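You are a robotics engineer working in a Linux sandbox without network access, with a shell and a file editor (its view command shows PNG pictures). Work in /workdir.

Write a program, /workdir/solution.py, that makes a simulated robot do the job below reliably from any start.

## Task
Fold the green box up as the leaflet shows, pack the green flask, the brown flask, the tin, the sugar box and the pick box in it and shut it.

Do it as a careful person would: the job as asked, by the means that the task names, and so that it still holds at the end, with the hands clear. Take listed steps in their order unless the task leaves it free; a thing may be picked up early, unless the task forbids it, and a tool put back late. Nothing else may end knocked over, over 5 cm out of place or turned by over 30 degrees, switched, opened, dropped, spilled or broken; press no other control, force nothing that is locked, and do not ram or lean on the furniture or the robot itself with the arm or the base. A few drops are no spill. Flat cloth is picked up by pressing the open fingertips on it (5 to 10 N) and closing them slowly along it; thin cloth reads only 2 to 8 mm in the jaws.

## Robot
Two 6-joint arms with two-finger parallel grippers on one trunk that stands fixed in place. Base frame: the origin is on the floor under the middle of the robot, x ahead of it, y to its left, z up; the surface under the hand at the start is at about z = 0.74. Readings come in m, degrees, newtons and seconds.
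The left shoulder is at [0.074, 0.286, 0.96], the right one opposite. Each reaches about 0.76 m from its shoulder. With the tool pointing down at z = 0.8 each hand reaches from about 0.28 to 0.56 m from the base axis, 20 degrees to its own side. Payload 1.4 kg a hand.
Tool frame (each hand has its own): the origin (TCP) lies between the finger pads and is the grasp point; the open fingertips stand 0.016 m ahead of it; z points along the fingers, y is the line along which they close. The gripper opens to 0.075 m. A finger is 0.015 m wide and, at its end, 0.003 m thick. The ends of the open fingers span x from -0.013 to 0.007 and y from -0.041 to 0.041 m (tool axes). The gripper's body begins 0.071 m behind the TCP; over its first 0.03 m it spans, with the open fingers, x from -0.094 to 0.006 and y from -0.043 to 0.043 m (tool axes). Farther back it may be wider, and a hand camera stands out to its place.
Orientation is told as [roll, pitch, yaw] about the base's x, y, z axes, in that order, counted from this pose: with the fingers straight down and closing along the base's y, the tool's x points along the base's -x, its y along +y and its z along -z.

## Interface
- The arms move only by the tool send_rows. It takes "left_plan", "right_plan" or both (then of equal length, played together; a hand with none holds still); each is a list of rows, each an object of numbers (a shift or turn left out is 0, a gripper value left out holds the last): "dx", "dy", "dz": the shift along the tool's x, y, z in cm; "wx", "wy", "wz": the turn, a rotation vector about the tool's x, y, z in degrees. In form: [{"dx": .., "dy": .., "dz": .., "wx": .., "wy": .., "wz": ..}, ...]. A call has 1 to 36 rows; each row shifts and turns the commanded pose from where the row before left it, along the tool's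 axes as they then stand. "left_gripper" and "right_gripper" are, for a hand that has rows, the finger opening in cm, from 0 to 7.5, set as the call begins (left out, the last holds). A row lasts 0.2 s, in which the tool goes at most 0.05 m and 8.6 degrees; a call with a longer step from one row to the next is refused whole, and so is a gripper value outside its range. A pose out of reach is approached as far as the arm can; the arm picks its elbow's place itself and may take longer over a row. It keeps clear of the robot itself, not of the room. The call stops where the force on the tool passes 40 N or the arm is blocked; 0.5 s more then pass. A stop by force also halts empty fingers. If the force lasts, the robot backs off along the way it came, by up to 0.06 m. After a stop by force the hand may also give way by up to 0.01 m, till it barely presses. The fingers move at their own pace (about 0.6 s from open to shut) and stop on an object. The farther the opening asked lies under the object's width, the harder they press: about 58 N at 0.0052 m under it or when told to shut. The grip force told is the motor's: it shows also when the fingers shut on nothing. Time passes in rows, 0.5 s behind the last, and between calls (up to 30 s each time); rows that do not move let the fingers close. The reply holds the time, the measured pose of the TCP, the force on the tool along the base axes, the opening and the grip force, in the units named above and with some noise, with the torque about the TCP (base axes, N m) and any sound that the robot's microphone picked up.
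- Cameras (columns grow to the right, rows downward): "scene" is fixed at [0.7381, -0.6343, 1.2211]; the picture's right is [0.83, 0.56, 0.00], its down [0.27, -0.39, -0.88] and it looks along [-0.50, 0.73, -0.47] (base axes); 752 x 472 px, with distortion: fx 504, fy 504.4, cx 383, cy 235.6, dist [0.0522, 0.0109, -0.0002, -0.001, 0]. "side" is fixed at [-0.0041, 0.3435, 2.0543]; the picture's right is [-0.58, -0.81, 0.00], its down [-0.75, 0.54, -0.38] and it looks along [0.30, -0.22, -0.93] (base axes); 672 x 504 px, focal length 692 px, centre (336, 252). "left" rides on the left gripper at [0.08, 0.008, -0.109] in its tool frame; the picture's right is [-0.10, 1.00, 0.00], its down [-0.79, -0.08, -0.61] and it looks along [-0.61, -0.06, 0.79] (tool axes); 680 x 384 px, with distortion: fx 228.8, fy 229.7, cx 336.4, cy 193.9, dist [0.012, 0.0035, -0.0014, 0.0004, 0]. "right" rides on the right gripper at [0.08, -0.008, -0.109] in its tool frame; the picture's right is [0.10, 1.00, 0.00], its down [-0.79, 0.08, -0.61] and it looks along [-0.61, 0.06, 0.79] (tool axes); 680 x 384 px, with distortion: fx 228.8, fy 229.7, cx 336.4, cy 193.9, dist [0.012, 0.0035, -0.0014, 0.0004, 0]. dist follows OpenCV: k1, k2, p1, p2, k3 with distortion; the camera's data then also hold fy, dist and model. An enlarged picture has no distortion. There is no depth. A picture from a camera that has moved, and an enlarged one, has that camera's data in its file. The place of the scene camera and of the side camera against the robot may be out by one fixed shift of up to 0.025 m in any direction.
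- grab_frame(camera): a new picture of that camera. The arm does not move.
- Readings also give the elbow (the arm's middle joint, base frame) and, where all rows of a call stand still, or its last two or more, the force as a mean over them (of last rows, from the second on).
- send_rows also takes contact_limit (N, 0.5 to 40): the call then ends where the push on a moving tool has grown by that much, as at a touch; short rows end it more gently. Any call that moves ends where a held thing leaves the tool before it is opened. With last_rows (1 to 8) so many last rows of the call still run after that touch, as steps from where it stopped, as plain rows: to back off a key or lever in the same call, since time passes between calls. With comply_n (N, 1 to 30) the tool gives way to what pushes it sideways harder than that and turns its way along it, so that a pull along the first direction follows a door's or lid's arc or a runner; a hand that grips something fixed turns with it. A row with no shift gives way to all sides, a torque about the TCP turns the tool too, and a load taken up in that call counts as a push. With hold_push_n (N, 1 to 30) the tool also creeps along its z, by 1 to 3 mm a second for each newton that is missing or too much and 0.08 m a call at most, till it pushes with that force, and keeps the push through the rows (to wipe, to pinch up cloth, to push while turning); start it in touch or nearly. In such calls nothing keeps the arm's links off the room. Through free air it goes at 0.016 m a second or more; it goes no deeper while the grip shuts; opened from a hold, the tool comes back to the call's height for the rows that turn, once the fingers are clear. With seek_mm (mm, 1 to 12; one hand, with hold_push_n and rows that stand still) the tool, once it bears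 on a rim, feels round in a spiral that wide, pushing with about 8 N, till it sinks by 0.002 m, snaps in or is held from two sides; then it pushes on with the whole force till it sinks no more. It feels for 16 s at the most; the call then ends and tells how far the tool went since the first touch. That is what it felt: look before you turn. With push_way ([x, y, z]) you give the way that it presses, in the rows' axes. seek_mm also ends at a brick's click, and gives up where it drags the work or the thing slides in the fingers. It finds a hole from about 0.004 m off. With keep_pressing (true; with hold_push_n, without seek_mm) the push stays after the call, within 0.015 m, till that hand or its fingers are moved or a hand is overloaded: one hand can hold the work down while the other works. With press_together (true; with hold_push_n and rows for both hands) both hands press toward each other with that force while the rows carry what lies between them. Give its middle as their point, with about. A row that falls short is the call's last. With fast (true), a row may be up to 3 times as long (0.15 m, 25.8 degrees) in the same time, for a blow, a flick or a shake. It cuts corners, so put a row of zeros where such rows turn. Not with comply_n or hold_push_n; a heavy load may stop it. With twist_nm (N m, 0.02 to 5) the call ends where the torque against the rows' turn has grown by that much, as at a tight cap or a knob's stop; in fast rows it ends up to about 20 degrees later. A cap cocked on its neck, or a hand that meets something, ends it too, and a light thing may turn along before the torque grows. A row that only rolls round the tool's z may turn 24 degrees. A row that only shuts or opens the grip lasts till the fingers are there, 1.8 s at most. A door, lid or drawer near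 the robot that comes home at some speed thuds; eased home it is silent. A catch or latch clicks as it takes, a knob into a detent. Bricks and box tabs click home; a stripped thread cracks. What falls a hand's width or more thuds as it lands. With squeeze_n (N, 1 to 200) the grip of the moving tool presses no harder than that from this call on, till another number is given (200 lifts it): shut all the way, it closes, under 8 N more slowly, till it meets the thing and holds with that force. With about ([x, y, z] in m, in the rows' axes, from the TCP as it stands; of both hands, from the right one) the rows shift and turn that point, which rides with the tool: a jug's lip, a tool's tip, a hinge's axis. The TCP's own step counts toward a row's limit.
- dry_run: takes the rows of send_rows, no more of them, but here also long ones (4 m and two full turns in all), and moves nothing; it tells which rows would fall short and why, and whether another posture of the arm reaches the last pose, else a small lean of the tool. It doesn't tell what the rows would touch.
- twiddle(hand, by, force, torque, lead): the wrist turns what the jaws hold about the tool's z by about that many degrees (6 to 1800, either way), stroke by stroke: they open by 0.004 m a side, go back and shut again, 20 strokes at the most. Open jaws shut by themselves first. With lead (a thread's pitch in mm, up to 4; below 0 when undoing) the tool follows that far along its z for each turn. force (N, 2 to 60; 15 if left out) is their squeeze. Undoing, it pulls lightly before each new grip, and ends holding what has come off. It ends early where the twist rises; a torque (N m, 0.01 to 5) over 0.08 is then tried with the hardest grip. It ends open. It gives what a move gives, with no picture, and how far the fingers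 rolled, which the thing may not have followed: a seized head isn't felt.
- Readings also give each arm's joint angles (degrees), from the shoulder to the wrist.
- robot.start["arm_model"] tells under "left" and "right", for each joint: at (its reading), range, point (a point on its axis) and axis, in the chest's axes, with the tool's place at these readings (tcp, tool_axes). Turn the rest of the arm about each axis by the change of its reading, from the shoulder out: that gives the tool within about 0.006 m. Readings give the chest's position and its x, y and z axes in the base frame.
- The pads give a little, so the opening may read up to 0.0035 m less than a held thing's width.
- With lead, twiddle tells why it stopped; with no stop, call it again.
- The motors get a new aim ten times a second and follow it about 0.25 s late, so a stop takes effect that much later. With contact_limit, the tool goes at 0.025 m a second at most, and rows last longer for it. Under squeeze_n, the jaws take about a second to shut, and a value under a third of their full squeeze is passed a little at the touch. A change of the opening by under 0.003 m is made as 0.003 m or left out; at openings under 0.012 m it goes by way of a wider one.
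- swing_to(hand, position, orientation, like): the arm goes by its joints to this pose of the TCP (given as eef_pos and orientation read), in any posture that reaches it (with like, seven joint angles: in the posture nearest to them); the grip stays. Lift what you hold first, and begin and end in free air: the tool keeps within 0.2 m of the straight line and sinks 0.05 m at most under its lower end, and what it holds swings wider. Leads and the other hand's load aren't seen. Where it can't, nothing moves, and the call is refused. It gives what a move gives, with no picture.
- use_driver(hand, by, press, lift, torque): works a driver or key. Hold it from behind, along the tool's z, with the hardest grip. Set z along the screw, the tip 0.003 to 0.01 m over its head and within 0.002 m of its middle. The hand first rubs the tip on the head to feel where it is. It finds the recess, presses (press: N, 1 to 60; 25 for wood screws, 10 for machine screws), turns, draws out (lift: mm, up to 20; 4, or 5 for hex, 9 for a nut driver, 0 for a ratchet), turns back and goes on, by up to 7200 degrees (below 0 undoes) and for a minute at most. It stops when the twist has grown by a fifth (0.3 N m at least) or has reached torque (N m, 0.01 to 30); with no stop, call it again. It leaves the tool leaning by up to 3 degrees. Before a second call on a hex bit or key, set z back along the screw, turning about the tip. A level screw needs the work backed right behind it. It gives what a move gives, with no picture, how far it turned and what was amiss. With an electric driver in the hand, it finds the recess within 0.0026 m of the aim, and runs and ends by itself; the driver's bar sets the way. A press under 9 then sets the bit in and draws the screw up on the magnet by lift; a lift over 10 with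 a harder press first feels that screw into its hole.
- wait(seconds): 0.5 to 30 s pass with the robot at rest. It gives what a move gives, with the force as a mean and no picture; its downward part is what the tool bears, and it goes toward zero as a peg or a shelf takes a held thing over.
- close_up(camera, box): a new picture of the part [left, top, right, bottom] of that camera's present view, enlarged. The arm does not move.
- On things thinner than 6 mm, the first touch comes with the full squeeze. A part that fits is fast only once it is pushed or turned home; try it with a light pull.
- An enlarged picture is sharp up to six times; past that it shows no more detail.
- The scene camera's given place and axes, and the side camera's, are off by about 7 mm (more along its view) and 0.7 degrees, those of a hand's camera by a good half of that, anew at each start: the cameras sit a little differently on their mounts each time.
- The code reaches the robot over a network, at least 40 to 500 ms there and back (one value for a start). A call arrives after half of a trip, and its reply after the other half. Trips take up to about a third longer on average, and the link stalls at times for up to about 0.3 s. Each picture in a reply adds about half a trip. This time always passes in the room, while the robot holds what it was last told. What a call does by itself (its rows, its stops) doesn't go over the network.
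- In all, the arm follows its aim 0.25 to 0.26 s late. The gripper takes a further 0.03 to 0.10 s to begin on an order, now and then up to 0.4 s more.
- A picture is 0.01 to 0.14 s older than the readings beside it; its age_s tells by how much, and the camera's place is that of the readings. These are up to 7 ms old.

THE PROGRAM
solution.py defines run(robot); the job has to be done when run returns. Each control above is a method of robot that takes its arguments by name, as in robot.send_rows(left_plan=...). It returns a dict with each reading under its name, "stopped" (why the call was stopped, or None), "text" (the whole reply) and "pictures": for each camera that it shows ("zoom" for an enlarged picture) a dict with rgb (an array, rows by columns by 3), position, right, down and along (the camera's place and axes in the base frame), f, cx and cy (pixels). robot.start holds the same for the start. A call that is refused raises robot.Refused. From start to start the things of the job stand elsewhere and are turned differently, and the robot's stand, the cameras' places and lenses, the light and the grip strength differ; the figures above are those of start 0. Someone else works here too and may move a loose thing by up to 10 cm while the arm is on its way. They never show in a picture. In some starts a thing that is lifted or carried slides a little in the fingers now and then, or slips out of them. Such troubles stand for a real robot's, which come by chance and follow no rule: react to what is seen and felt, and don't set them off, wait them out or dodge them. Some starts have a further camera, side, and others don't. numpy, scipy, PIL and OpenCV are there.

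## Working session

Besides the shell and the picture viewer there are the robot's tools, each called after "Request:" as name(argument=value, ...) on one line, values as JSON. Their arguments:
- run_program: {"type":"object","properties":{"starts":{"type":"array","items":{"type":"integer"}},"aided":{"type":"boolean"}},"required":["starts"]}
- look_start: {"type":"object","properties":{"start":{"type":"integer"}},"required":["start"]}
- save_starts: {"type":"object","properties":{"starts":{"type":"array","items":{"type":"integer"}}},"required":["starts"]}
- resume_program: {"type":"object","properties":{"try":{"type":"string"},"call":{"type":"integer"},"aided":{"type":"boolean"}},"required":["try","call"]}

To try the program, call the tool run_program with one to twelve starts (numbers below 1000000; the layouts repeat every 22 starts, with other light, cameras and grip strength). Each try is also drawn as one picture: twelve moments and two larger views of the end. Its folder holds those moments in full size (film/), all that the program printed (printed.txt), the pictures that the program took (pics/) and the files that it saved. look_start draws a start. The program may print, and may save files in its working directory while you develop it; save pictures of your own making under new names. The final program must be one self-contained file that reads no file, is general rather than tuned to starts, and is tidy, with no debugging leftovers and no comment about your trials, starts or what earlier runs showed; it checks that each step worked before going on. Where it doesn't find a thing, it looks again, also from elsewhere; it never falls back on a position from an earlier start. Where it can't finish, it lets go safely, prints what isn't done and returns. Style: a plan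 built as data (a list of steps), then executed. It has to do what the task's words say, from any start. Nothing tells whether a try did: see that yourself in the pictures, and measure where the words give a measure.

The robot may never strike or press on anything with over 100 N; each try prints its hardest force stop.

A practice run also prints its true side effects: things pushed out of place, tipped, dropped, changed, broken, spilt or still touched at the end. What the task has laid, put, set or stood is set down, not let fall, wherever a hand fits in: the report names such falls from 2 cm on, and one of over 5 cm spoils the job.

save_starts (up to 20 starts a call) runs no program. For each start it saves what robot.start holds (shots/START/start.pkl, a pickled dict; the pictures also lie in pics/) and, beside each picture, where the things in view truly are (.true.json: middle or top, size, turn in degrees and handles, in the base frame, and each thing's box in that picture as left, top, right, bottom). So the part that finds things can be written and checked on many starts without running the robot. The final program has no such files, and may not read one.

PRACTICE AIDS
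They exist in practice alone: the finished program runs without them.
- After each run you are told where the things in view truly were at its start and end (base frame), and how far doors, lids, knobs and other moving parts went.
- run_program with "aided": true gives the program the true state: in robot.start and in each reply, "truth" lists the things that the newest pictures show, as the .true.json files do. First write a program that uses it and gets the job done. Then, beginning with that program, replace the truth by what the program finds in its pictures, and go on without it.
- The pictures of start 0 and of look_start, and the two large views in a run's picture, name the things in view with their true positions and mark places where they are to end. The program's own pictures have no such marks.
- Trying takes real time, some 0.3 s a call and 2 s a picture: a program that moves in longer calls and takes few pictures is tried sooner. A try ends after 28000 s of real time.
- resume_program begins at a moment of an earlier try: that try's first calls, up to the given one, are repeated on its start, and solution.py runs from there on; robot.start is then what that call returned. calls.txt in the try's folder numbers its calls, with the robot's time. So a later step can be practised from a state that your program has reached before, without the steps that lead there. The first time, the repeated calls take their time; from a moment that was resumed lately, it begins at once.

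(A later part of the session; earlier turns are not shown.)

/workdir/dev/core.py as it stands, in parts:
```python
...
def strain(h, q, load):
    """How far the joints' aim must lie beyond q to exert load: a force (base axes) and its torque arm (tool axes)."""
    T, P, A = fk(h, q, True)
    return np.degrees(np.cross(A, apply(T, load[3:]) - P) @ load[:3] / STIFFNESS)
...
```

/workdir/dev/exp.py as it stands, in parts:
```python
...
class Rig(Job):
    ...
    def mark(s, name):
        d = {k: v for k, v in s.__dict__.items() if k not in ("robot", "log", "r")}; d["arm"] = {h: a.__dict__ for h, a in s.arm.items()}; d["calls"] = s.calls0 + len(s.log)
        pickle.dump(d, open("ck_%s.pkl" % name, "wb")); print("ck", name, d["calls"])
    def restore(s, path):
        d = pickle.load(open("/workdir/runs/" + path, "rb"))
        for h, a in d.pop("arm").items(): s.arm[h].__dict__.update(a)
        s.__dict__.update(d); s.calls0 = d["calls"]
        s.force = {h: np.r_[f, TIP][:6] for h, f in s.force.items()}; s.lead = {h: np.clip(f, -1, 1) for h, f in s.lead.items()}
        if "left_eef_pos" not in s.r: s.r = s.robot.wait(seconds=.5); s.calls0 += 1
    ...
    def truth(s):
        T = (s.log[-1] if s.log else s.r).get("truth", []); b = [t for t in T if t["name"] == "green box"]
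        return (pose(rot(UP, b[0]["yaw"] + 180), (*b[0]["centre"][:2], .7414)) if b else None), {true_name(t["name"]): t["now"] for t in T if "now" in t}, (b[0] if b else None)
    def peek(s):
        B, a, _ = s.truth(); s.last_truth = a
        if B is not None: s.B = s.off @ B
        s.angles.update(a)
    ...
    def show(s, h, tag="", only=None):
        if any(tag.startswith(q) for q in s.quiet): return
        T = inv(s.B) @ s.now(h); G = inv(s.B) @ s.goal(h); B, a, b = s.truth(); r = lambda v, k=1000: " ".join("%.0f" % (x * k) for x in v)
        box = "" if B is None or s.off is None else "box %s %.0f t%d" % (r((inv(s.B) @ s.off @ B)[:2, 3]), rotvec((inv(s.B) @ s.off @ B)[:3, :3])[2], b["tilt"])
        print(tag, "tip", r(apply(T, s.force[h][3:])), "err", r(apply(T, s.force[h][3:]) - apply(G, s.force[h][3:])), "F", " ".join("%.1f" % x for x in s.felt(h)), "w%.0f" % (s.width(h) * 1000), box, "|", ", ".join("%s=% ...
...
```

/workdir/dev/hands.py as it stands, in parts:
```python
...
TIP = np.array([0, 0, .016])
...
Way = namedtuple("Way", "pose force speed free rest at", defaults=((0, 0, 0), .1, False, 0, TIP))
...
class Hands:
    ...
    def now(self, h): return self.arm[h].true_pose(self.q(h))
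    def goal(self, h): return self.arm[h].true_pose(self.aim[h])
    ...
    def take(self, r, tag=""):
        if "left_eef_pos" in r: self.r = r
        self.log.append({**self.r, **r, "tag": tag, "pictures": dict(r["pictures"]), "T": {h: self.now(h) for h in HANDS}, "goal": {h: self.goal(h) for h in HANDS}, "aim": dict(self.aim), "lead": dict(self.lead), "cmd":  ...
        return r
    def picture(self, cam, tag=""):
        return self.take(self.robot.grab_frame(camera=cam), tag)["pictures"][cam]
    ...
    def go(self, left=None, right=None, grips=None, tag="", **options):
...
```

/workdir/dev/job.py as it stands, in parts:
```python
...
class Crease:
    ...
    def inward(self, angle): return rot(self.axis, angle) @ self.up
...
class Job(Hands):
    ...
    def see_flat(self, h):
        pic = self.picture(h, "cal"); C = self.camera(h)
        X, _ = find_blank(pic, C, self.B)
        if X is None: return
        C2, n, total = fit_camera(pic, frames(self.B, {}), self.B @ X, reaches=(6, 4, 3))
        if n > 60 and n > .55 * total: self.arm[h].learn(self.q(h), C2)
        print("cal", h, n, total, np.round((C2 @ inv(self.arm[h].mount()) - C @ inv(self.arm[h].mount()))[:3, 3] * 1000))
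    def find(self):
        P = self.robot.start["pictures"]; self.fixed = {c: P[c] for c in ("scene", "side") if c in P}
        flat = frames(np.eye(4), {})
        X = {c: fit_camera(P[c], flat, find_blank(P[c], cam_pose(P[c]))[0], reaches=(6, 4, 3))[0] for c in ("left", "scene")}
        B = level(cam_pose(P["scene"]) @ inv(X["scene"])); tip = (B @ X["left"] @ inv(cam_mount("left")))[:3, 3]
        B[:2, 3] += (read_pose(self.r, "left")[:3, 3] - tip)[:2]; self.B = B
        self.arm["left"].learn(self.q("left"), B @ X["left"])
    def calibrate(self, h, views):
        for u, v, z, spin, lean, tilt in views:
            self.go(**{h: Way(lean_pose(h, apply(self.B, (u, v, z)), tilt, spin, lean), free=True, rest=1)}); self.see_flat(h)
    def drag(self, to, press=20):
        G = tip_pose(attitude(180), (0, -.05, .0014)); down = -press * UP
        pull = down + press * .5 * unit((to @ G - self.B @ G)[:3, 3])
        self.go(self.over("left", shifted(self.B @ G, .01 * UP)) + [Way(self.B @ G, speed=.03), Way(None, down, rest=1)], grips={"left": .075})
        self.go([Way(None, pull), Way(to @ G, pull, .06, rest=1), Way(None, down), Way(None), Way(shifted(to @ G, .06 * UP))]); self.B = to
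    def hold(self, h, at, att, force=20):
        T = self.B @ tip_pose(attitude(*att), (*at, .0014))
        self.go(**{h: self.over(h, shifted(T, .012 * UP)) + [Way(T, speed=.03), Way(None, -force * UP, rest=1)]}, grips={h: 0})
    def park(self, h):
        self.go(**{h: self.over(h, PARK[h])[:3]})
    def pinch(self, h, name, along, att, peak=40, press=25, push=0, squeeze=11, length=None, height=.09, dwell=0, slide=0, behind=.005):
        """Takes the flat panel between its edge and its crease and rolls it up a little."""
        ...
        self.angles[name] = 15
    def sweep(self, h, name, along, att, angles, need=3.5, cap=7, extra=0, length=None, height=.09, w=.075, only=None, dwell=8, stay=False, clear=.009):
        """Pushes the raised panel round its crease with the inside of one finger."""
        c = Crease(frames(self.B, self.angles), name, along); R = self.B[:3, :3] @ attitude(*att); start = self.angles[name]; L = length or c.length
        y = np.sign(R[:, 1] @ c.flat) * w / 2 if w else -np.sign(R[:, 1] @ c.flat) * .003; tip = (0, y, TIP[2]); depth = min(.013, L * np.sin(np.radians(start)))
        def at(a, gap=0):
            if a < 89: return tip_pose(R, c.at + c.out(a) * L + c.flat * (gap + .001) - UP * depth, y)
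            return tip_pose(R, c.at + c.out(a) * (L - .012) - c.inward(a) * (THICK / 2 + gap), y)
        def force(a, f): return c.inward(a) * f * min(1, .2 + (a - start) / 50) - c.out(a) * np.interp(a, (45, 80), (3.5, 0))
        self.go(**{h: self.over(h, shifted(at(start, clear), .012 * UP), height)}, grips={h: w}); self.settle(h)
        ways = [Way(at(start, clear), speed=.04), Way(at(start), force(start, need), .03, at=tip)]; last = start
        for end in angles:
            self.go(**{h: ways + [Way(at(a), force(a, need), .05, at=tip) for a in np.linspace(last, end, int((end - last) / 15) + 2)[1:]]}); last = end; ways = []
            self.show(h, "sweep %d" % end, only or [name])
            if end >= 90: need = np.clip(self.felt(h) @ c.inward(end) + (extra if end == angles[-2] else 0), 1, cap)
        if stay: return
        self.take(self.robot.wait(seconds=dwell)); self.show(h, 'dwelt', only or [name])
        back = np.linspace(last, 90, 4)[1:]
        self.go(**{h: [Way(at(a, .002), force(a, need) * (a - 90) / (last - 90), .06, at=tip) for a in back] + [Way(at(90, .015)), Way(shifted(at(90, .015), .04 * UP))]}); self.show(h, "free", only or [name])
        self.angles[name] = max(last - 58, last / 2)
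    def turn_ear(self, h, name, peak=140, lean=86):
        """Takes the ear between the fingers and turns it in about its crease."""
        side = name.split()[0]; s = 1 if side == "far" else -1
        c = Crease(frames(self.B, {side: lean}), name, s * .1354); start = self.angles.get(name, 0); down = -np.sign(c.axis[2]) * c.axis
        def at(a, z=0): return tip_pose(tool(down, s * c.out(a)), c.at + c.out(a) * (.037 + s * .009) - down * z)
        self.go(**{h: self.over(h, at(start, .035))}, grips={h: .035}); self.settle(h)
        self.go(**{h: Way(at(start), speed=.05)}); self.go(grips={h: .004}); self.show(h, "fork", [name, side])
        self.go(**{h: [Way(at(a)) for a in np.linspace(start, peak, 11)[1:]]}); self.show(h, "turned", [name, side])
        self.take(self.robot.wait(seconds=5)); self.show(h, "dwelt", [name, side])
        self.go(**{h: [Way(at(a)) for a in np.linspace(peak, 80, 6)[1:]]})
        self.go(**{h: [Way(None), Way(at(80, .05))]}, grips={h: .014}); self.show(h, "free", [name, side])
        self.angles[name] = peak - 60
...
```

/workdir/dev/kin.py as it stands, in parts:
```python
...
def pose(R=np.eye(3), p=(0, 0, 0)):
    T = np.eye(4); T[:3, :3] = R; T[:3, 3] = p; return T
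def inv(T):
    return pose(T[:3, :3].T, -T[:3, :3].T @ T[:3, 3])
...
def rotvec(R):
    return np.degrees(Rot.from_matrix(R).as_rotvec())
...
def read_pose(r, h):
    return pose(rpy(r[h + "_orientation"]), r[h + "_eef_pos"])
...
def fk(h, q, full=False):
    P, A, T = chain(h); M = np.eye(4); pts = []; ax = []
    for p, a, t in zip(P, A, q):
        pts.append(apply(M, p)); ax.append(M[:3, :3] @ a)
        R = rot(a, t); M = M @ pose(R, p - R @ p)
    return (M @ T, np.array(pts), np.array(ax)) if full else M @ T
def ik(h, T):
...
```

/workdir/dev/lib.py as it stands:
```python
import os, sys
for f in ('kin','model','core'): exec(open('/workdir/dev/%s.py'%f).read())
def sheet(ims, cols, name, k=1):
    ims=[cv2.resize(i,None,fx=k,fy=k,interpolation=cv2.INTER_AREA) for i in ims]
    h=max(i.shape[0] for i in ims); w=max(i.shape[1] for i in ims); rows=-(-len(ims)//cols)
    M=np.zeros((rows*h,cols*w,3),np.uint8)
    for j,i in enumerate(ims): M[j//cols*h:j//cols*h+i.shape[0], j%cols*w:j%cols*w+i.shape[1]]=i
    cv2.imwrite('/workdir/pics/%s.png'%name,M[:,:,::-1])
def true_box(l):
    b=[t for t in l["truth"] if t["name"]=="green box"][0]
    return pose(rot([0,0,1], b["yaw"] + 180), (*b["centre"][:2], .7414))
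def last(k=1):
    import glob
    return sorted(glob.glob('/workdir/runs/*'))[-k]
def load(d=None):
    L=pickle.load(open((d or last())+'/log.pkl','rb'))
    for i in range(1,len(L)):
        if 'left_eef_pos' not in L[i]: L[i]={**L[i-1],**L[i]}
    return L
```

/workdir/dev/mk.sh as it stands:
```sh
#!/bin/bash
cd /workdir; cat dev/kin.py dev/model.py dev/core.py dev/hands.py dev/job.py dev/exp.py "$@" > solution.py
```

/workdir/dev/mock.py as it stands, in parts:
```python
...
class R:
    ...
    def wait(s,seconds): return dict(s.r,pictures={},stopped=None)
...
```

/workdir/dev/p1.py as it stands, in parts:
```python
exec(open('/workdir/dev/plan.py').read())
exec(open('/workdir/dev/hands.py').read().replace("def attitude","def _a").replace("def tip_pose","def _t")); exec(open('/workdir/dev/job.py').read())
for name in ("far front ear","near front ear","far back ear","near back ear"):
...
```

```bash
cd /workdir && head -8 runs/042_start0/printed.txt
```

```text
close 13 tip -24 158 -2 err 1 2 -3 F 1.8 1.0 -25.4 w50 box 0 1 0 t0 | inner=1
roll 0 tip -30 131 -8 err -5 -13 -9 F 0.1 4.1 -28.1 w26 box 1 1 0 t0 | inner=9, top=-0
pinched tip -24 170 43 err 1 2 2 F -0.4 -0.7 0.1 w75 box 11 -0 -2 t0 | front=0, inner=9, top=0
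sweep 60 tip -26 175 42 err -1 7 6 F 0.2 -5.0 -0.9 w75 box 0 0 -0 t0 | front=9, inner=24, top=11
sweep 100 tip -25 147 49 err 0 10 11 F 0.2 -4.5 -4.1 w75 box 0 0 -0 t0 | front=3, inner=65, top=15
sweep 135 tip -25 115 34 err 0 -1 6 F -0.1 -3.0 -5.7 w75 box 0 0 -0 t0 | front=1, inner=116, top=13
free tip -21 123 81 err 4 2 2 F -0.4 -0.2 -1.6 w75 box 0 0 -0 t0 | front=1, inner=71, top=3
ck inner 127
```

```bash
cd /workdir
sed -n '/^def run/,$p' runs/028_start0/solution.py | cut -c1-260; sed -n '/^def run/,$p' runs/020_start0/solution.py | cut -c1-260; cat runs/028_start0/printed.txt | cut -c1-140; grep -n "def run" -A14 runs/029_start0/solution.py | tail -12 | cut -c1-220
```

```text
def run(robot):
    g = Rig(robot); g.quiet = ("hover", "slid", "press", "close", "roll", "off", "sweep", "ear")
    try:
        g.restore("020_start0/ck_flat.pkl")
        for name, at, hatt in (("near", (0, -.19), (180, -21, -21)), ("far", (-.03, -.19), (330, -7, -14))):
            g.hold("right", at, hatt); g.peek()
            g.pinch("left", name, -.02, (270, 0, 0)); g.picture("left"); g.peek()
            g.sweep("left", name, -.02, (270, 0, 0), (100, 140), height=.03, extra=1); g.park("left"); g.picture("side"); g.peek()
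        g.mark("sides")
        for name, att, at, hatt in (("far front ear", (270, 0, 0), None, None), ("near front ear", (270, 0, 0), None, None), ("far back ear", (110, -10, 15), (-.05, -.25), (330, 0, 0)), ("near back ear", (90, 0, 15), (0, -.26), (210, -7, -14))):
            if at: g.hold("right", at, hatt)
            g.picture("side"); g.peek(); g.turn_ear("left", name, att); g.park("left")
        g.picture("side"); g.peek(); g.mark("ears")
        g.quiet = ("hover", "slid", "press")
        N = ["front", "top", "inner"]
        g.pinch("left", "top", -.025, (180, 0, 0), length=.0572); g.picture("side"); g.peek(); g.show("left", "pinched", N)
        g.sweep("left", "top", -.025, (180, 0, 0), (60, 100, 135), length=.0572, height=.03, only=N); g.park("left"); g.picture("side"); g.peek(); g.show("left", "swept", N)
        g.mark("top"); g.zoom((0, .1, .02), .25)
    finally: g.save()
def run(robot):
    g = Rig(robot)
    try:
        g.restore("017_start0/ck_cal.pkl")
        g.park("right"); g.picture("side"); g.peek()
        g.drag(pose(p=(.395, .36, g.B[2, 3]))); g.picture("side"); g.peek(); print("B", g.B[:3, 3], rotvec(g.B[:3, :3]))
        g.mark("flat")
        for name, at, hatt in (("far", (-.03, -.19), (330, -7, -14)), ("near", (0, -.19), (180, -21, -21))):
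            g.hold("right", at, hatt); g.peek()
            g.pinch("left", name, -.02, (270, 0, 0)); g.picture("left"); g.peek()
            g.sweep("left", name, -.02, (270, 0, 0), (50, 100, 135, 146), height=.03); g.park("left"); g.picture("side"); g.peek()
        g.mark("sides")
        for name, att, at, hatt in (("far front ear", (270, 0, 0), None, None), ("near front ear", (270, 0, 0), None, None), ("far back ear", (110, -10, 15), (-.05, -.25), (330, 0, 0)), ("near back ear", (90, 0, 15), (0, -.26), (210, -7, -14))):
            if at: g.park("left"); g.hold("right", at, hatt)
            g.picture("side"); g.peek(); g.turn_ear("left", name, att)
        g.park("left"); g.picture("side"); g.peek(); g.show("left"); g.mark("ears")
    finally: g.save()
dwelt tip -71 -21 28 err 5 -1 1 F 3.2 0.3 -4.7 w75 box 4 -0 -1 t0 | near=140
free tip -83 -20 82 err 3 -0 1 F -0.5 0.0 -0.4 w75 box 4 -0 -1 t0 | near=82
dwelt tip 75 -20 29 err -1 -0 1 F -3.2 0.0 -3.8 w75 box 0 0 0 t0 | far=136
free tip 88 -20 84 err 3 -0 3 F -0.6 0.1 -0.2 w75 box 0 0 0 t0 | far=80
ck sides 67
dwelt tip 97 61 25 err 31 11 13 F -2.1 -1.9 -0.0 w0 box 0 0 0 t0 | far=108, far front ear=6
free tip 70 112 75 err 2 -0 2 F -0.5 0.1 1.3 w0 box -3 1 1 t0 | far=80, far front ear=6
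dwelt tip -81 81 13 err -14 31 1 F 3.1 -7.2 -3.7 w0 box 19 -8 -4 t1 | near=109, near front ear=12
free tip -68 117 75 err -1 5 2 F 0.5 -1.0 0.1 w0 box 19 -8 -4 t0 | near=83, near front ear=8
dwelt tip 94 -55 27 err 27 -5 15 F -0.4 1.8 -3.2 w0 box -7 3 2 t0 | far=114, far back ear=1
free tip 71 -106 76 err 4 3 3 F -0.3 -0.8 -0.6 w0 box -7 3 2 t0 | far=81, far back ear=1
dwelt tip -91 -52 12 err -24 -3 -0 F 1.6 1.3 -2.1 w0 box 18 4 -4 t0 | near=108, near back ear=1
free tip -65 -111 75 err 2 1 2 F -0.1 -0.4 -1.3 w0 box 18 4 -4 t0 | near=83, near back ear=-0
ck ears 103
close 13 tip -28 142 -2 err -3 -2 -3 F 0.1 -3.7 -20.3 w60 box 0 -1 -0 t0 | top=1
roll 1 tip -29 126 -2 err -4 -7 -4 F 0.1 -3.6 -22.4 w58 box 0 -1 -0 t0 | top=27
off tip -25 168 43 err 0 6 2 F -0.1 -1.2 1.4 w75 box 0 -1 -0 t0 | top=8
pinched tip -25 169 43 err 0 6 2 F -0.1 -1.2 1.4 w75 box 0 0 -0 t0 | front=0, inner=-1, top=8
sweep 60 tip -26 170 48 err -1 5 6 F -0.1 -5.0 0.9 w75 box 0 0 -0 t2 | front=1, inner=17, top=30
sweep 100 tip -26 136 52 err -1 7 7 F 0.2 -4.7 -0.3 w75 box 0 0 -0 t0 | front=1, inner=58, top=35
sweep 135 tip -25 134 48 err 0 30 15 F 0.9 -8.5 -3.9 w75 box 0 0 -0 t0 | front=1, inner=60, top=33
dwelt tip -25 132 48 err 0 29 15 F 0.8 -8.1 -4.2 w75 box 0 0 -0 t0 | front=1, inner=63, top=31
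free tip -24 118 89 err 1 4 3 F 0.1 -0.5 -0.0 w75 box 0 0 -0 t0 | front=-0, inner=35, top=15
swept tip -133 89 181 err -1 -1 3 F 0.1 0.1 -1.4 w75 box 0 0 -0 t0 | 
ck top 121
551-    g = Rig(robot); g.quiet = ("hover", "slid", "press", "close", "roll ", "off", "fork", "turned")
552-    try:
553-        g.restore("028_start0/ck_sides.pkl"); g.hold("right", (-.02, -.26), (180, -10, -15))
554-        for name in ("far front ear", "near front ear", "near back ear", "far back ear"):
555-            g.picture("side"); g.peek(); g.turn_ear("left", name)
556-        g.park("left"); g.picture("side"); g.peek(); g.show("left"); g.mark("ears")
557-        g.quiet = ("hover", "slid", "press")
558-        N = ["front", "top", "inner"]
559-        g.pinch("left", "inner", -.025, (180, 0, 0), length=.0502); g.picture("side"); g.peek(); g.show("left", "pinched", N)
560-        g.sweep("left", "inner", -.025, (180, 0, 0), (60, 100, 140), length=.0502, height=.03, only=N); g.park("left"); g.picture("side"); g.peek(); g.show("left", "swept", N)
561-        g.mark("inner"); g.zoom((0, .1, .02), .25)
562-    finally: g.save()
```

```bash
cd /workdir && python3 - <<'E'
s=open('/workdir/dev/job.py').read()
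s=s.replace("stay=False, clear=.009):","stay=False, clear=.009, firm=()):")
s=s.replace("""        if stay: return
""","""        if stay: return
        for f in firm:
            self.go(**{h: Way(at(last + f / 4), c.inward(155) * f, .03, rest=2, at=tip)}); self.show(h, "firm %d" % f, only or [name])
""")
open('/workdir/dev/job.py','w').write(s)
E
cat > dev/e3.py <<'E'
@guarded
def run(g):
    g.quiet = ("hover", "press", "off", "sweep", "close")
    g.find(); g.off = g.B @ inv(g.truth()[0])
    g.calibrate("left", [(-.06, .05, .12, 0, 0, 15), (0, -.05, .1, 60, 0, 10)])
    g.drag(pose(p=(.395, .36, g.B[2, 3]))); g.picture("scene"); g.peek(); print("B", g.B[:3, 3], rotvec(g.B[:3, :3]))
    g.calibrate("left", [(-.06, .05, .12, 0, 0, 15), (.1, -.02, .1, 85, 0, 10), (-.1, -.05, .1, 85, 0, 10), (.0, -.1, .1, -75, 20, 10), (0.1, -.2, .1, 0, -25, 35)])
    g.park("left")
    g.calibrate("right", [(-.08, -.3, .14, 0, 0, 25), (-.03, -.25, .1, 70, 0, 30), (0, -.2, .1, -70, 15, 35), (0, -.15, .1, 0, -20, 45)])
    g.mark("flat")
    for name, at, hatt, firm in (("near", (0, -.19), (180, -21, -21), (12, 20, 28)), ("far", (-.03, -.19), (330, -7, -14), (24,))):
        g.hold("right", at, hatt); g.picture("scene"); g.peek()
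        g.pinch("left", name, -.02, (270, 0, 0)); g.picture("left"); g.peek()
        g.sweep("left", name, -.02, (270, 0, 0), (100, 138), height=.03, extra=1, firm=firm); g.park("left")
    g.picture("scene"); g.peek(); g.mark("sides")
E
sed -i 's/^        print("cal"/        if n < .55 * total: print("cal"/' dev/job.py
dev/mk.sh dev/e3.py && python3 dev/mock.py shots/0
```

```text
mock calls 49 rows 511 cpu 4 | last: ['ck sides 68']
```

Request:
run_program(starts=[0,5,7,10], aided=true)

```text
start 0: the program ran to its end; ended at 73 s after 30 calls; force stops 0; side effects: kit box lid is still touched; picture: runs/043_start0/film.png
truly, at the start (base frame, m): green box middle [0.371, 0.251, 0.741], turned -179.0 degrees; green flask middle [0.387, -0.256, 0.758], turned -86.0 degrees; green box inside top [0.371, 0.249, 0.743], turned -179.0 degrees; brown flask middle [0.311, -0.262, 0.758], turned -86.0 degrees; tin middle [0.519, -0.201, 0.757], turned -86.0 degrees; sugar box middle [0.526, -0.291, 0.758], turned -86.0 degrees; pick box middle [0.456, -0.251, 0.757], turned -86.0 degrees; green box right lid wing middle [0.251, 0.035, 0.741], turned to 0.0 degrees (shut 90.0, open 0.0); green box lid middle [0.373, 0.04, 0.741], turned to 0.0 degrees (shut 90.0, open 0.0); green box right back ear middle [0.239, 0.142, 0.741], turned to 0.0 degrees (shut 90.0, open 0.0); green box back wall middle [0.372, 0.143, 0.741], turned to -0.0 degrees (shut 90.0, open 0.0); green box lid flap middle [0.374, -0.059, 0.741], turned to 0.0 degrees (shut 90.0, open 0.0); kit goods board middle [0.418, -0.254, 0.744], turned -86.0 degrees; green box right side middle [0.238, 0.25, 0.741], turned to 0.0 degrees (shut 90.0, open 0.0); green box left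 lid wing middle [0.496, 0.038, 0.741], turned to 0.0 degrees (shut 90.0, open 0.0); green box left back ear middle [0.505, 0.145, 0.741], turned to 0.0 degrees (shut 90.0, open 0.0)
truly, at the end (base frame, m): green box middle [0.388, 0.364, 0.742], turned -176.0 degrees; green flask middle [0.387, -0.256, 0.758], turned -86.0 degrees; green box inside top [0.388, 0.362, 0.743], turned -176.0 degrees; brown flask middle [0.311, -0.262, 0.758], turned -86.0 degrees; tin middle [0.519, -0.201, 0.757], turned -86.0 degrees; sugar box middle [0.526, -0.291, 0.758], turned -86.0 degrees; pick box middle [0.456, -0.251, 0.757], turned -86.0 degrees; green box lid middle [0.402, 0.153, 0.741], turned to 0.0 degrees (shut 90.0, open 0.0); green box right side middle [0.255, 0.355, 0.742], turned to 0.0 degrees (shut 90.0, open 0.0); green box right back ear middle [0.262, 0.248, 0.742], turned to 0.1 degrees (shut 90.0, open 0.0); green box back wall middle [0.395, 0.255, 0.741], turned to -0.0 degrees (shut 90.0, open 0.0); green box lid flap middle [0.408, 0.054, 0.741], turned to 0.0 degrees (shut 90.0, open 0.0); green box right lid wing middle [0.28, 0.141, 0.742], turned to 0.0 degrees (shut 90.0, open 0.0); green box left lid wing middle [0.524, 0.157, 0.742], turned to 0.0 degrees (shut 90.0, open 0.0); green box right front ear middle [0.248, 0.462, 0.742], turned to -0.0 degrees (shut 90.0, open 0.0); green box left back ear middle [0.528, 0.265, 0.742], turned to 0.1 degrees (shut 90.0, open 0.0)
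truly, parts that move: green box right lid wing turns from 90 (shut) to 0 (open) degrees: 0 at the start, 0 to 0 on the way, 0 at the end; green box lid turns from 90 (shut) to 0 (open) degrees: 0 at the start, 0 to 0 on the way, 0 at the end; green box right back ear turns from 90 (shut) to 0 (open) degrees: 0 at the start, 0 to 0.1 on the way, 0.1 at the end; green box back wall turns from 90 (shut) to 0 (open) degrees: -0 at the start, -0 to -0 on the way, -0 at the end; green box lid flap turns from 90 (shut) to 0 (open) degrees: 0 at the start, 0 to 0 on the way, 0 at the end; green box right side turns from 90 (shut) to 0 (open) degrees: 0 at the start, 0 to 0 on the way, 0 at the end; green box left lid wing turns from 90 (shut) to 0 (open) degrees: 0 at the start, 0 to 0 on the way, 0 at the end; green box left back ear turns from 90 (shut) to 0 (open) degrees: 0 at the start, 0 to 0.1 on the way, 0.1 at the end
B [0.3833 0.3532 0.7414] [0.    0.    3.707]
cal left 93 176 [ 2. -1.  1.]
ck flat 26
FAILED Trouble("left hand out of reach, approached as far as the arm can: row 5 (row 5: the arm would meet the robot's body; short by 0.015 m and 3.0 degrees)") [('run', 582), ('pinch', 478), ('go', 375)]

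start 5: the program ran to its end; ended at 74 s after 30 calls; force stops 0; side effects: kit box lid is still touched; picture: runs/043_start5/film.png
truly, at the start (base frame, m): green box middle [0.377, 0.145, 0.741], turned 174.0 degrees; green flask middle [0.343, -0.379, 0.758], turned -93.0 degrees; green box inside top [0.377, 0.143, 0.743], turned 174.0 degrees; brown flask middle [0.267, -0.375, 0.758], turned -93.0 degrees; tin middle [0.481, -0.341, 0.757], turned -93.0 degrees; sugar box middle [0.477, -0.431, 0.758], turned -93.0 degrees; pick box middle [0.412, -0.383, 0.757], turned -93.0 degrees; green box right lid wing middle [0.231, -0.055, 0.741], turned to 0.0 degrees (shut 90.0, open 0.0); green box right back ear middle [0.233, 0.053, 0.741], turned to 0.0 degrees (shut 90.0, open 0.0); green box lid middle [0.353, -0.065, 0.741], turned to 0.0 degrees (shut 90.0, open 0.0); green box back wall middle [0.365, 0.037, 0.741], turned to -0.0 degrees (shut 90.0, open 0.0); green box right side middle [0.245, 0.159, 0.741], turned to 0.0 degrees (shut 90.0, open 0.0); green box lid flap middle [0.342, -0.163, 0.741], turned to 0.0 degrees (shut 90.0, open 0.0); green box left lid wing middle [0.474, -0.082, 0.741], turned to 0.0 degrees (shut 90.0, open 0.0); kit goods board middle [0.374, -0.381, 0.744], turned -93.0 degrees; green box left back ear middle [0.497, 0.023, 0.741], turned to 0.0 degrees (shut 90.0, open 0.0)
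truly, at the end (base frame, m): green box middle [0.389, 0.356, 0.742], turned 180.0 degrees; green flask middle [0.343, -0.379, 0.758], turned -93.0 degrees; green box inside top [0.389, 0.354, 0.743], turned 180.0 degrees; brown flask middle [0.267, -0.375, 0.758], turned -93.0 degrees; tin middle [0.481, -0.341, 0.757], turned -93.0 degrees; sugar box middle [0.477, -0.431, 0.758], turned -93.0 degrees; pick box middle [0.412, -0.383, 0.757], turned -93.0 degrees; green box lid middle [0.388, 0.144, 0.741], turned to 0.0 degrees (shut 90.0, open 0.0); green box right side middle [0.256, 0.356, 0.742], turned to 0.0 degrees (shut 90.0, open 0.0); green box back wall middle [0.388, 0.247, 0.741], turned to -0.0 degrees (shut 90.0, open 0.0); green box right back ear middle [0.255, 0.249, 0.742], turned to 0.1 degrees (shut 90.0, open 0.0); green box lid flap middle [0.388, 0.046, 0.741], turned to 0.0 degrees (shut 90.0, open 0.0); green box right lid wing middle [0.266, 0.141, 0.741], turned to 0.0 degrees (shut 90.0, open 0.0); green box right front ear middle [0.256, 0.464, 0.742], turned to 0.0 degrees (shut 90.0, open 0.0); green box left lid wing middle [0.511, 0.141, 0.741], turned to 0.0 degrees (shut 90.0, open 0.0); green box left back ear middle [0.522, 0.248, 0.742], turned to 0.1 degrees (shut 90.0, open 0.0)
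truly, parts that move: green box right lid wing turns from 90 (shut) to 0 (open) degrees: 0 at the start, 0 to 0 on the way, 0 at the end; green box right back ear turns from 90 (shut) to 0 (open) degrees: 0 at the start, 0 to 0.1 on the way, 0.1 at the end; green box lid turns from 90 (shut) to 0 (open) degrees: 0 at the start, 0 to 0 on the way, 0 at the end; green box back wall turns from 90 (shut) to 0 (open) degrees: -0 at the start, -0 to -0 on the way, -0 at the end; green box right side turns from 90 (shut) to 0 (open) degrees: 0 at the start, 0 to 0 on the way, 0 at the end; green box lid flap turns from 90 (shut) to 0 (open) degrees: 0 at the start, 0 to 0 on the way, 0 at the end; green box left lid wing turns from 90 (shut) to 0 (open) degrees: 0 at the start, 0 to 0 on the way, 0 at the end; green box left back ear turns from 90 (shut) to 0 (open) degrees: 0 at the start, 0 to 0.1 on the way, 0.1 at the end
B [0.3932 0.3463 0.7414] [ 0.      0.     -0.5657]
cal left 91 181 [ 2. -0.  0.]
ck flat 26
FAILED Trouble("left hand out of reach, approached as far as the arm can: row 4 (row 4: the arm would meet the robot's body; short by 0.013 m and 3.0 degrees)") [('run', 582), ('pinch', 478), ('go', 375)]

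start 7: the program ran to its end; ended at 145 s after 49 calls; force stops 0; side effects: kit box lid is still touched; picture: runs/043_start7/film.png
truly, at the start (base frame, m): green box middle [0.499, 0.258, 0.741], turned -170.0 degrees; green flask middle [0.511, -0.27, 0.758], turned -115.0 degrees; green box inside top [0.499, 0.256, 0.743], turned -170.0 degrees; brown flask middle [0.442, -0.238, 0.758], turned -115.0 degrees; tin middle [0.653, -0.288, 0.757], turned -115.0 degrees; sugar box middle [0.614, -0.37, 0.758], turned -115.0 degrees; pick box middle [0.573, -0.3, 0.757], turned -115.0 degrees; green box right back ear middle [0.386, 0.129, 0.741], turned to 0.0 degrees (shut 90.0, open 0.0); green box right lid wing middle [0.414, 0.026, 0.741], turned to 0.0 degrees (shut 90.0, open 0.0); green box right side middle [0.367, 0.235, 0.741], turned to 0.0 degrees (shut 90.0, open 0.0); green box lid middle [0.535, 0.05, 0.741], turned to 0.0 degrees (shut 90.0, open 0.0); green box back wall middle [0.517, 0.151, 0.741], turned to -0.0 degrees (shut 90.0, open 0.0); green box right front ear middle [0.349, 0.341, 0.741], turned to -0.0 degrees (shut 90.0, open 0.0); green box lid flap middle [0.551, -0.047, 0.741], turned to 0.0 degrees (shut 90.0, open 0.0); green box front wall middle [0.48, 0.365, 0.741], turned to -0.0 degrees (shut 90.0, open 0.0); kit goods board middle [0.539, -0.284, 0.744], turned -115.0 degrees
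truly, at the end (base frame, m): green box middle [0.484, 0.335, 0.742], turned 176.0 degrees; green flask middle [0.511, -0.27, 0.758], turned -115.0 degrees; green box inside top [0.484, 0.333, 0.743], turned 176.0 degrees; brown flask middle [0.442, -0.238, 0.758], turned -115.0 degrees; tin middle [0.653, -0.288, 0.757], turned -115.0 degrees; sugar box middle [0.614, -0.37, 0.758], turned -115.0 degrees; pick box middle [0.573, -0.3, 0.757], turned -115.0 degrees; green box lid middle [0.47, 0.124, 0.741], turned to 0.0 degrees (shut 90.0, open 0.0); green box right lid wing middle [0.348, 0.129, 0.742], turned to 0.2 degrees (shut 90.0, open 0.0); green box back wall middle [0.477, 0.227, 0.741], turned to -0.0 degrees (shut 90.0, open 0.0); green box lid flap middle [0.463, 0.026, 0.742], turned to 0.0 degrees (shut 90.0, open 0.0); green box right back ear middle [0.351, 0.244, 0.768], turned to -42.6 degrees (shut 90.0, open 0.0); green box left lid wing middle [0.592, 0.113, 0.742], turned to 0.1 degrees (shut 90.0, open 0.0); green box right front ear middle [0.365, 0.443, 0.768], turned to -42.5 degrees (shut 90.0, open 0.0); green box left back ear middle [0.61, 0.219, 0.742], turned to 0.1 degrees (shut 90.0, open 0.0); green box right side middle [0.378, 0.342, 0.768], turned to 88.8 degrees (shut 90.0, open 0.0)
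truly, parts that move: green box right back ear turns from 90 (shut) to 0 (open) degrees: 0 at the start, -76.7 to 0.1 on the way, -42.6 at the end; green box right lid wing turns from 90 (shut) to 0 (open) degrees: 0 at the start, 0 to 0.2 on the way, 0.2 at the end; green box right side turns from 90 (shut) to 0 (open) degrees: 0 at the start, 0 to 161.8 on the way, 88.8 at the end; green box lid turns from 90 (shut) to 0 (open) degrees: 0 at the start, 0 to 0 on the way, 0 at the end; green box back wall turns from 90 (shut) to 0 (open) degrees: -0 at the start, -0 to -0 on the way, -0 at the end; green box right front ear turns from 90 (shut) to 0 (open) degrees: -0 at the start, -76.4 to -0 on the way, -42.5 at the end; green box lid flap turns from 90 (shut) to 0 (open) degrees: 0 at the start, 0 to 0 on the way, 0 at the end; green box front wall turns from 90 (shut) to 0 (open) degrees: -0 at the start, -0 to 0.1 on the way, 0.1 at the end
B [0.4284 0.3399 0.7414] [0.     0.     7.2146]
cal left 88 178 [-0.  2.  1.]
ck flat 26
roll 4 tip -99 -19 1 err 3 1 -1 F -0.8 -0.5 -25.2 w54 box 0 0 -0 t0 | near=48
firm 12 tip -72 -19 27 err 3 1 0 F 4.7 0.3 -11.2 w75 box 0 0 -0 t0 | near=141
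firm 20 tip -69 -18 24 err 6 2 -2 F 8.1 0.7 -17.4 w75 box 0 0 -0 t0 | near=146
firm 28 tip -66 -18 21 err 8 2 -4 F 11.7 1.2 -23.7 w75 box 0 0 -0 t0 | near=150
dwelt tip -6 -15 15 err 68 5 -10 F 10.0 1.5 -15.0 w75 box 62 -12 -12 t0 | near=162
free tip -81 -19 82 err 4 1 1 F -0.3 -0.2 0.3 w75 box 62 -12 -12 t0 | near=89
FAILED Trouble('the left hand does not reach so far [-5. 85. 14. 87. 90. 83.]') [('run', 582), ('pinch', 476), ('go', 366)]

start 10: the program ran to its end; ended at 71 s after 30 calls; force stops 0; side effects: kit box lid is still touched; picture: runs/043_start10/film.png
truly, at the start (base frame, m): green box middle [0.34, 0.255, 0.741], turned 177.0 degrees; green flask middle [0.439, -0.24, 0.758], turned 103.0 degrees; green box inside top [0.34, 0.253, 0.743], turned 177.0 degrees; brown flask middle [0.513, -0.224, 0.758], turned 103.0 degrees; tin middle [0.316, -0.313, 0.757], turned 103.0 degrees; sugar box middle [0.296, -0.225, 0.758], turned 103.0 degrees; pick box middle [0.372, -0.255, 0.757], turned 103.0 degrees; green box lid middle [0.33, 0.044, 0.741], turned to 0.0 degrees (shut 90.0, open 0.0); green box right lid wing middle [0.207, 0.046, 0.741], turned to 0.0 degrees (shut 90.0, open 0.0); green box lid flap middle [0.325, -0.055, 0.741], turned to 0.0 degrees (shut 90.0, open 0.0); green box back wall middle [0.335, 0.146, 0.741], turned to -0.0 degrees (shut 90.0, open 0.0); green box right back ear middle [0.202, 0.153, 0.741], turned to 0.0 degrees (shut 90.0, open 0.0); green box left lid wing middle [0.452, 0.035, 0.741], turned to 0.0 degrees (shut 90.0, open 0.0); green box left back ear middle [0.468, 0.141, 0.741], turned to 0.0 degrees (shut 90.0, open 0.0); green box right side middle [0.207, 0.261,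 0.741], turned to 0.0 degrees (shut 90.0, open 0.0); kit goods board middle [0.409, -0.246, 0.744], turned 103.0 degrees
truly, at the end (base frame, m): green box middle [0.389, 0.366, 0.742], turned -180.0 degrees; green flask middle [0.439, -0.24, 0.758], turned 103.0 degrees; green box inside top [0.389, 0.364, 0.743], turned -180.0 degrees; brown flask middle [0.513, -0.224, 0.758], turned 103.0 degrees; tin middle [0.316, -0.313, 0.757], turned 103.0 degrees; sugar box middle [0.296, -0.225, 0.758], turned 103.0 degrees; pick box middle [0.372, -0.255, 0.757], turned 103.0 degrees; green box lid middle [0.389, 0.155, 0.741], turned to 0.0 degrees (shut 90.0, open 0.0); green box right side middle [0.256, 0.366, 0.742], turned to 0.1 degrees (shut 90.0, open 0.0); green box right back ear middle [0.256, 0.258, 0.742], turned to 0.1 degrees (shut 90.0, open 0.0); green box back wall middle [0.389, 0.258, 0.741], turned to -0.0 degrees (shut 90.0, open 0.0); green box lid flap middle [0.39, 0.056, 0.741], turned to 0.0 degrees (shut 90.0, open 0.0); green box right lid wing middle [0.267, 0.151, 0.741], turned to 0.0 degrees (shut 90.0, open 0.0); green box right front ear middle [0.256, 0.473, 0.742], turned to 0.0 degrees (shut 90.0, open 0.0); green box left lid wing middle [0.512, 0.151, 0.741], turned to 0.0 degrees (shut 90.0, open 0.0); green box left back ear middle [0.522, 0.259, 0.742], turned to 0.1 degrees (shut 90.0, open 0.0)
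truly, parts that move: green box lid turns from 90 (shut) to 0 (open) degrees: 0 at the start, 0 to 0 on the way, 0 at the end; green box right lid wing turns from 90 (shut) to 0 (open) degrees: 0 at the start, 0 to 0 on the way, 0 at the end; green box lid flap turns from 90 (shut) to 0 (open) degrees: 0 at the start, 0 to 0 on the way, 0 at the end; green box back wall turns from 90 (shut) to 0 (open) degrees: -0 at the start, -0 to -0 on the way, -0 at the end; green box right back ear turns from 90 (shut) to 0 (open) degrees: 0 at the start, 0 to 0.1 on the way, 0.1 at the end; green box left lid wing turns from 90 (shut) to 0 (open) degrees: 0 at the start, 0 to 0 on the way, 0 at the end; green box left back ear turns from 90 (shut) to 0 (open) degrees: 0 at the start, 0 to 0.1 on the way, 0.1 at the end; green box right side turns from 90 (shut) to 0 (open) degrees: 0 at the start, 0 to 0.1 on the way, 0.1 at the end
B [0.3831 0.3602 0.7414] [0.     0.     0.7864]
cal left 87 179 [ 1. -1. -0.]
ck flat 26
FAILED Trouble("left hand out of reach, approached as far as the arm can: row 4 (row 4: the arm would meet the robot's body; short by 0.012 m and 3.0 degrees)") [('run', 582), ('pinch', 478), ('go', 375)]
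```

```bash
cd /workdir
python3 - <<'E'
s=open('/workdir/dev/job.py').read()
s=s.replace("firm=()):","firm=0):")
a=s.index("        for f in firm:"); b=s.index("        self.take(self.robot.wait(seconds=dwell)); self.show(h, 'dwelt'")
s=s[:a]+'''        if firm:
            for f in (14, 20, 24, 27, 30, 30, 33, 33):
                self.go(**{h: Way(at(firm), c.inward(168) * f, .03, at=tip)}); self.show(h, "firm %d" % f, only or [name, name + " front ear"])
                if (self.now(h) - self.goal(h))[2, 3] < 0: break
            self.go(**{h: Way(None, c.inward(165) * 11, at=tip)}); last = firm
'''+s[b:]
s=s.replace('''self.show(h, 'dwelt', only or [name])''','''self.show(h, 'dwelt', only or [name, name + " front ear"])''').replace('''self.show(h, "free", only or [name])''','''self.show(h, "free", only or [name, name + " front ear"])''')
s=s.replace("self.angles[name] = max(last - 58, last / 2)","self.angles[name] = last * .57").replace("lean=86):","lean=88):")
open('/workdir/dev/job.py','w').write(s)
E
cat > dev/e4.py <<'E'
@guarded
def run(g):
    g.restore("020_start0/ck_flat.pkl"); h = "left"; g.quiet = ("hover", "press", "off", "slid", "held", "sweep", "close", "fork", "turned")
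    N = ["front", "top", "inner", "far", "far front ear", "near", "near front ear"]
    for name, at, hatt in (("near", (0, -.19), (180, -21, -21)), ("far", (-.03, -.19), (330, -7, -14))):
        g.hold("right", at, hatt); g.peek()
        g.pinch(h, name, -.02, (270, 0, 0)); g.picture("left"); g.peek()
        g.sweep(h, name, -.02, (270, 0, 0), (100, 138), height=.03, firm=153, dwell=6); g.park(h); g.picture("side"); g.peek()
    g.mark("sides"); g.hold("right", (-.02, -.26), (180, -10, -15)); g.quiet += ("dwelt",)
    for name in ("far front ear", "near front ear", "near back ear", "far back ear"):
        g.picture("side"); g.peek(); g.turn_ear(h, name)
    g.park(h); g.picture("side"); g.peek(); g.show(h); g.mark("ears")
E
dev/mk.sh dev/e4.py && python3 dev/mock.py runs/020_start0 5
```

```text
mock calls 67 rows 605 cpu 3 | last: ['ck ears 113']
```

Request:
resume_program(try="020_start0", call=31, aided=true)

```text
start 0: the program ran to its end; ended at 86 s after 3 calls; force stops 0; side effects: kit box lid is still touched; picture: runs/044_start0/film.png
truly, at the start (base frame, m): green box middle [0.371, 0.251, 0.741], turned -179.0 degrees; green flask middle [0.387, -0.256, 0.758], turned -86.0 degrees; green box inside top [0.371, 0.249, 0.743], turned -179.0 degrees; brown flask middle [0.311, -0.262, 0.758], turned -86.0 degrees; tin middle [0.519, -0.201, 0.757], turned -86.0 degrees; sugar box middle [0.526, -0.291, 0.758], turned -86.0 degrees; pick box middle [0.456, -0.251, 0.757], turned -86.0 degrees; green box right lid wing middle [0.251, 0.035, 0.741], turned to 0.0 degrees (shut 90.0, open 0.0); green box lid middle [0.373, 0.04, 0.741], turned to 0.0 degrees (shut 90.0, open 0.0); green box right back ear middle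 [0.239, 0.142, 0.741], turned to 0.0 degrees (shut 90.0, open 0.0); green box back wall middle [0.372, 0.143, 0.741], turned to -0.0 degrees (shut 90.0, open 0.0); green box lid flap middle [0.374, -0.059, 0.741], turned to 0.0 degrees (shut 90.0, open 0.0); kit goods board middle [0.418, -0.254, 0.744], turned -86.0 degrees; green box right side middle [0.238, 0.25, 0.741], turned to 0.0 degrees (shut 90.0, open 0.0); green box left lid wing middle [0.496, 0.038, 0.741], turned to 0.0 degrees (shut 90.0, open 0.0); green box left back ear middle [0.505, 0.145, 0.741], turned to 0.0 degrees (shut 90.0, open 0.0)
truly, at the end (base frame, m): green box middle [0.399, 0.362, 0.742], turned -178.0 degrees; green flask middle [0.387, -0.256, 0.758], turned -86.0 degrees; green box inside top [0.399, 0.361, 0.743], turned -178.0 degrees; brown flask middle [0.311, -0.262, 0.758], turned -86.0 degrees; tin middle [0.519, -0.201, 0.757], turned -86.0 degrees; sugar box middle [0.526, -0.291, 0.758], turned -86.0 degrees; pick box middle [0.456, -0.251, 0.757], turned -86.0 degrees; green box right side middle [0.266, 0.357, 0.742], turned to 0.0 degrees (shut 90.0, open 0.0); green box lid middle [0.407, 0.151, 0.741], turned to 0.0 degrees (shut 90.0, open 0.0); green box back wall middle [0.403, 0.254, 0.741], turned to -0.0 degrees (shut 90.0, open 0.0); green box right back ear middle [0.27, 0.25, 0.742], turned to 0.0 degrees (shut 90.0, open 0.0); green box right lid wing middle [0.285, 0.143, 0.741], turned to 0.0 degrees (shut 90.0, open 0.0); green box lid flap middle [0.411, 0.053, 0.741], turned to 0.0 degrees (shut 90.0, open 0.0); green box right front ear middle [0.262, 0.465, 0.742], turned to 0.0 degrees (shut 90.0, open 0.0); green box left lid wing middle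 [0.529, 0.153, 0.741], turned to 0.0 degrees (shut 90.0, open 0.0); green box left back ear middle [0.536, 0.26, 0.742], turned to 0.0 degrees (shut 90.0, open 0.0)
truly, parts that move: green box right lid wing turns from 90 (shut) to 0 (open) degrees: 0 at the start, 0 to 0 on the way, 0 at the end; green box lid turns from 90 (shut) to 0 (open) degrees: 0 at the start, 0 to 0 on the way, 0 at the end; green box right back ear turns from 90 (shut) to 0 (open) degrees: 0 at the start, 0 to 0 on the way, 0 at the end; green box back wall turns from 90 (shut) to 0 (open) degrees: -0 at the start, -0 to -0 on the way, -0 at the end; green box lid flap turns from 90 (shut) to 0 (open) degrees: 0 at the start, 0 to 0 on the way, 0 at the end; green box right side turns from 90 (shut) to 0 (open) degrees: 0 at the start, 0 to 0 on the way, 0 at the end; green box left lid wing turns from 90 (shut) to 0 (open) degrees: 0 at the start, 0 to 0 on the way, 0 at the end; green box left back ear turns from 90 (shut) to 0 (open) degrees: 0 at the start, 0 to 0 on the way, 0 at the end
FAILED Trouble("left hand out of reach, approached as far as the arm can: row 5 (row 5: the arm would meet the robot's body; short by 0.004 m and 1.0 degrees)") [('run', 579), ('pinch', 478), ('go', 375)]
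```

```bash
cd /workdir && head -12 runs/044_start0/printed.txt
```

```text
FAILED Trouble("left hand out of reach, approached as far as the arm can: row 5 (row 5: the arm would meet the robot's body; short by 0.004 m and 1.0 degrees)") [('run', 579), ('pinch', 478), ('go', 375)]
```

```bash
cd /workdir && cat > /tmp/a.py <<'E'
exec(open('/workdir/dev/lib.py').read()); exec(open('/workdir/dev/hands.py').read())
for run in ('044_start0','043_start5','043_start10','043_start7'):
    L=load('/workdir/runs/'+run)
    l=L[-1] if run!='043_start7' else [l for l in L if l['force']['left'][2]<-20 and l['T']['left'][0,3]<.33][0]
    print(run, l['left_eef_pos'], l['left_orientation'], l['left_joint angles'], l['cmd']['left'][:3,3])
    q=ik('left',read_pose(l,'left'))[0]
    for f in (0,25):
        load_=np.r_[0,0,-f,TIP]; T,P,A=fk('left',q+strain('left',q,load_),True); print(f, T[:3,3], T[:3,2], P[3], P[4], strain('left',q,load_))
E
python3 /tmp/a.py
```

```text
044_start0 [0.2564, 0.3364, 0.7571] [-3.8, -0.2, 86.8] [-23.1, 12.6, 0.0, 152.2, 11.8, 88.6, 63.8] [0.2219 0.3378 0.7394]
0 [0.2564 0.3364 0.7571] [ 0.0664 -0.0002 -0.9978] [0.2437 0.3786 0.997 ] [0.2478 0.3804 0.9232] [0. 0. 0. 0. 0. 0.]
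25 [0.2245 0.343  0.7407] [-0.0524  0.0689 -0.9962] [0.2375 0.376  0.9832] [0.2361 0.3753 0.9092] [ 0.      3.1487  2.1193 -0.562   6.3222 -0.4177]
043_start5 [0.2513, 0.3409, 0.7566] [-3.6, -2.1, 88.8] [-23.5, 11.2, 0.0, 153.8, 10.9, 90.4, 65.2] [0.2143 0.3369 0.7389]
0 [0.2513 0.3409 0.7566] [ 0.0635  0.0352 -0.9974] [0.2367 0.3769 0.9979] [0.2417 0.379  0.9241] [0. 0. 0. 0. 0. 0.]
25 [0.2177 0.3441 0.7414] [-0.0594  0.0867 -0.9945] [0.2304 0.3741 0.9845] [0.229  0.3735 0.9105] [ 0.      3.0957  2.1771  0.0231  5.525  -0.3955]
043_start10 [0.254, 0.3545, 0.757] [-3.4, -1.9, 93.2] [-26.9, 12.1, 0.0, 152.3, 11.8, 90.3, 66.2] [0.2173 0.3484 0.7379]
0 [0.254  0.3545 0.757 ] [ 0.0574  0.0364 -0.9977] [0.2375 0.3901 0.9982] [0.242  0.3924 0.9244] [0. 0. 0. 0. 0. 0.]
25 [0.22   0.3557 0.741 ] [-0.0699  0.0809 -0.9943] [0.2313 0.387  0.984 ] [0.2296 0.3861 0.9101] [ 0.      3.2004  2.2064 -0.0504  5.586  -0.3736]
043_start7 [0.2888, 0.299, 0.7518] [0.9, -0.3, 99.9] [-10.6, 18.3, 0.0, 145.4, 17.1, 90.3, 89.3] [0.2507 0.3143 0.731 ]
0 [0.2888 0.299  0.7518] [-0.0164  0.0025 -0.9999] [0.2851 0.3421 0.9923] [0.284  0.3419 0.9183] [0. 0. 0. 0. 0. 0.]
25 [0.2569 0.3115 0.732 ] [-0.1242  0.0914 -0.988 ] [0.2782 0.3409 0.9748] [0.2705 0.3394 0.9012] [ 0.      3.6608  2.1785 -0.6519  6.1595  0.099 ]
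```

View /workdir/runs/044_start0/film/11_086s.png

```text
The path /workdir/runs/044_start0/film/11_086s.png does not exist. Please provide a valid path.
```

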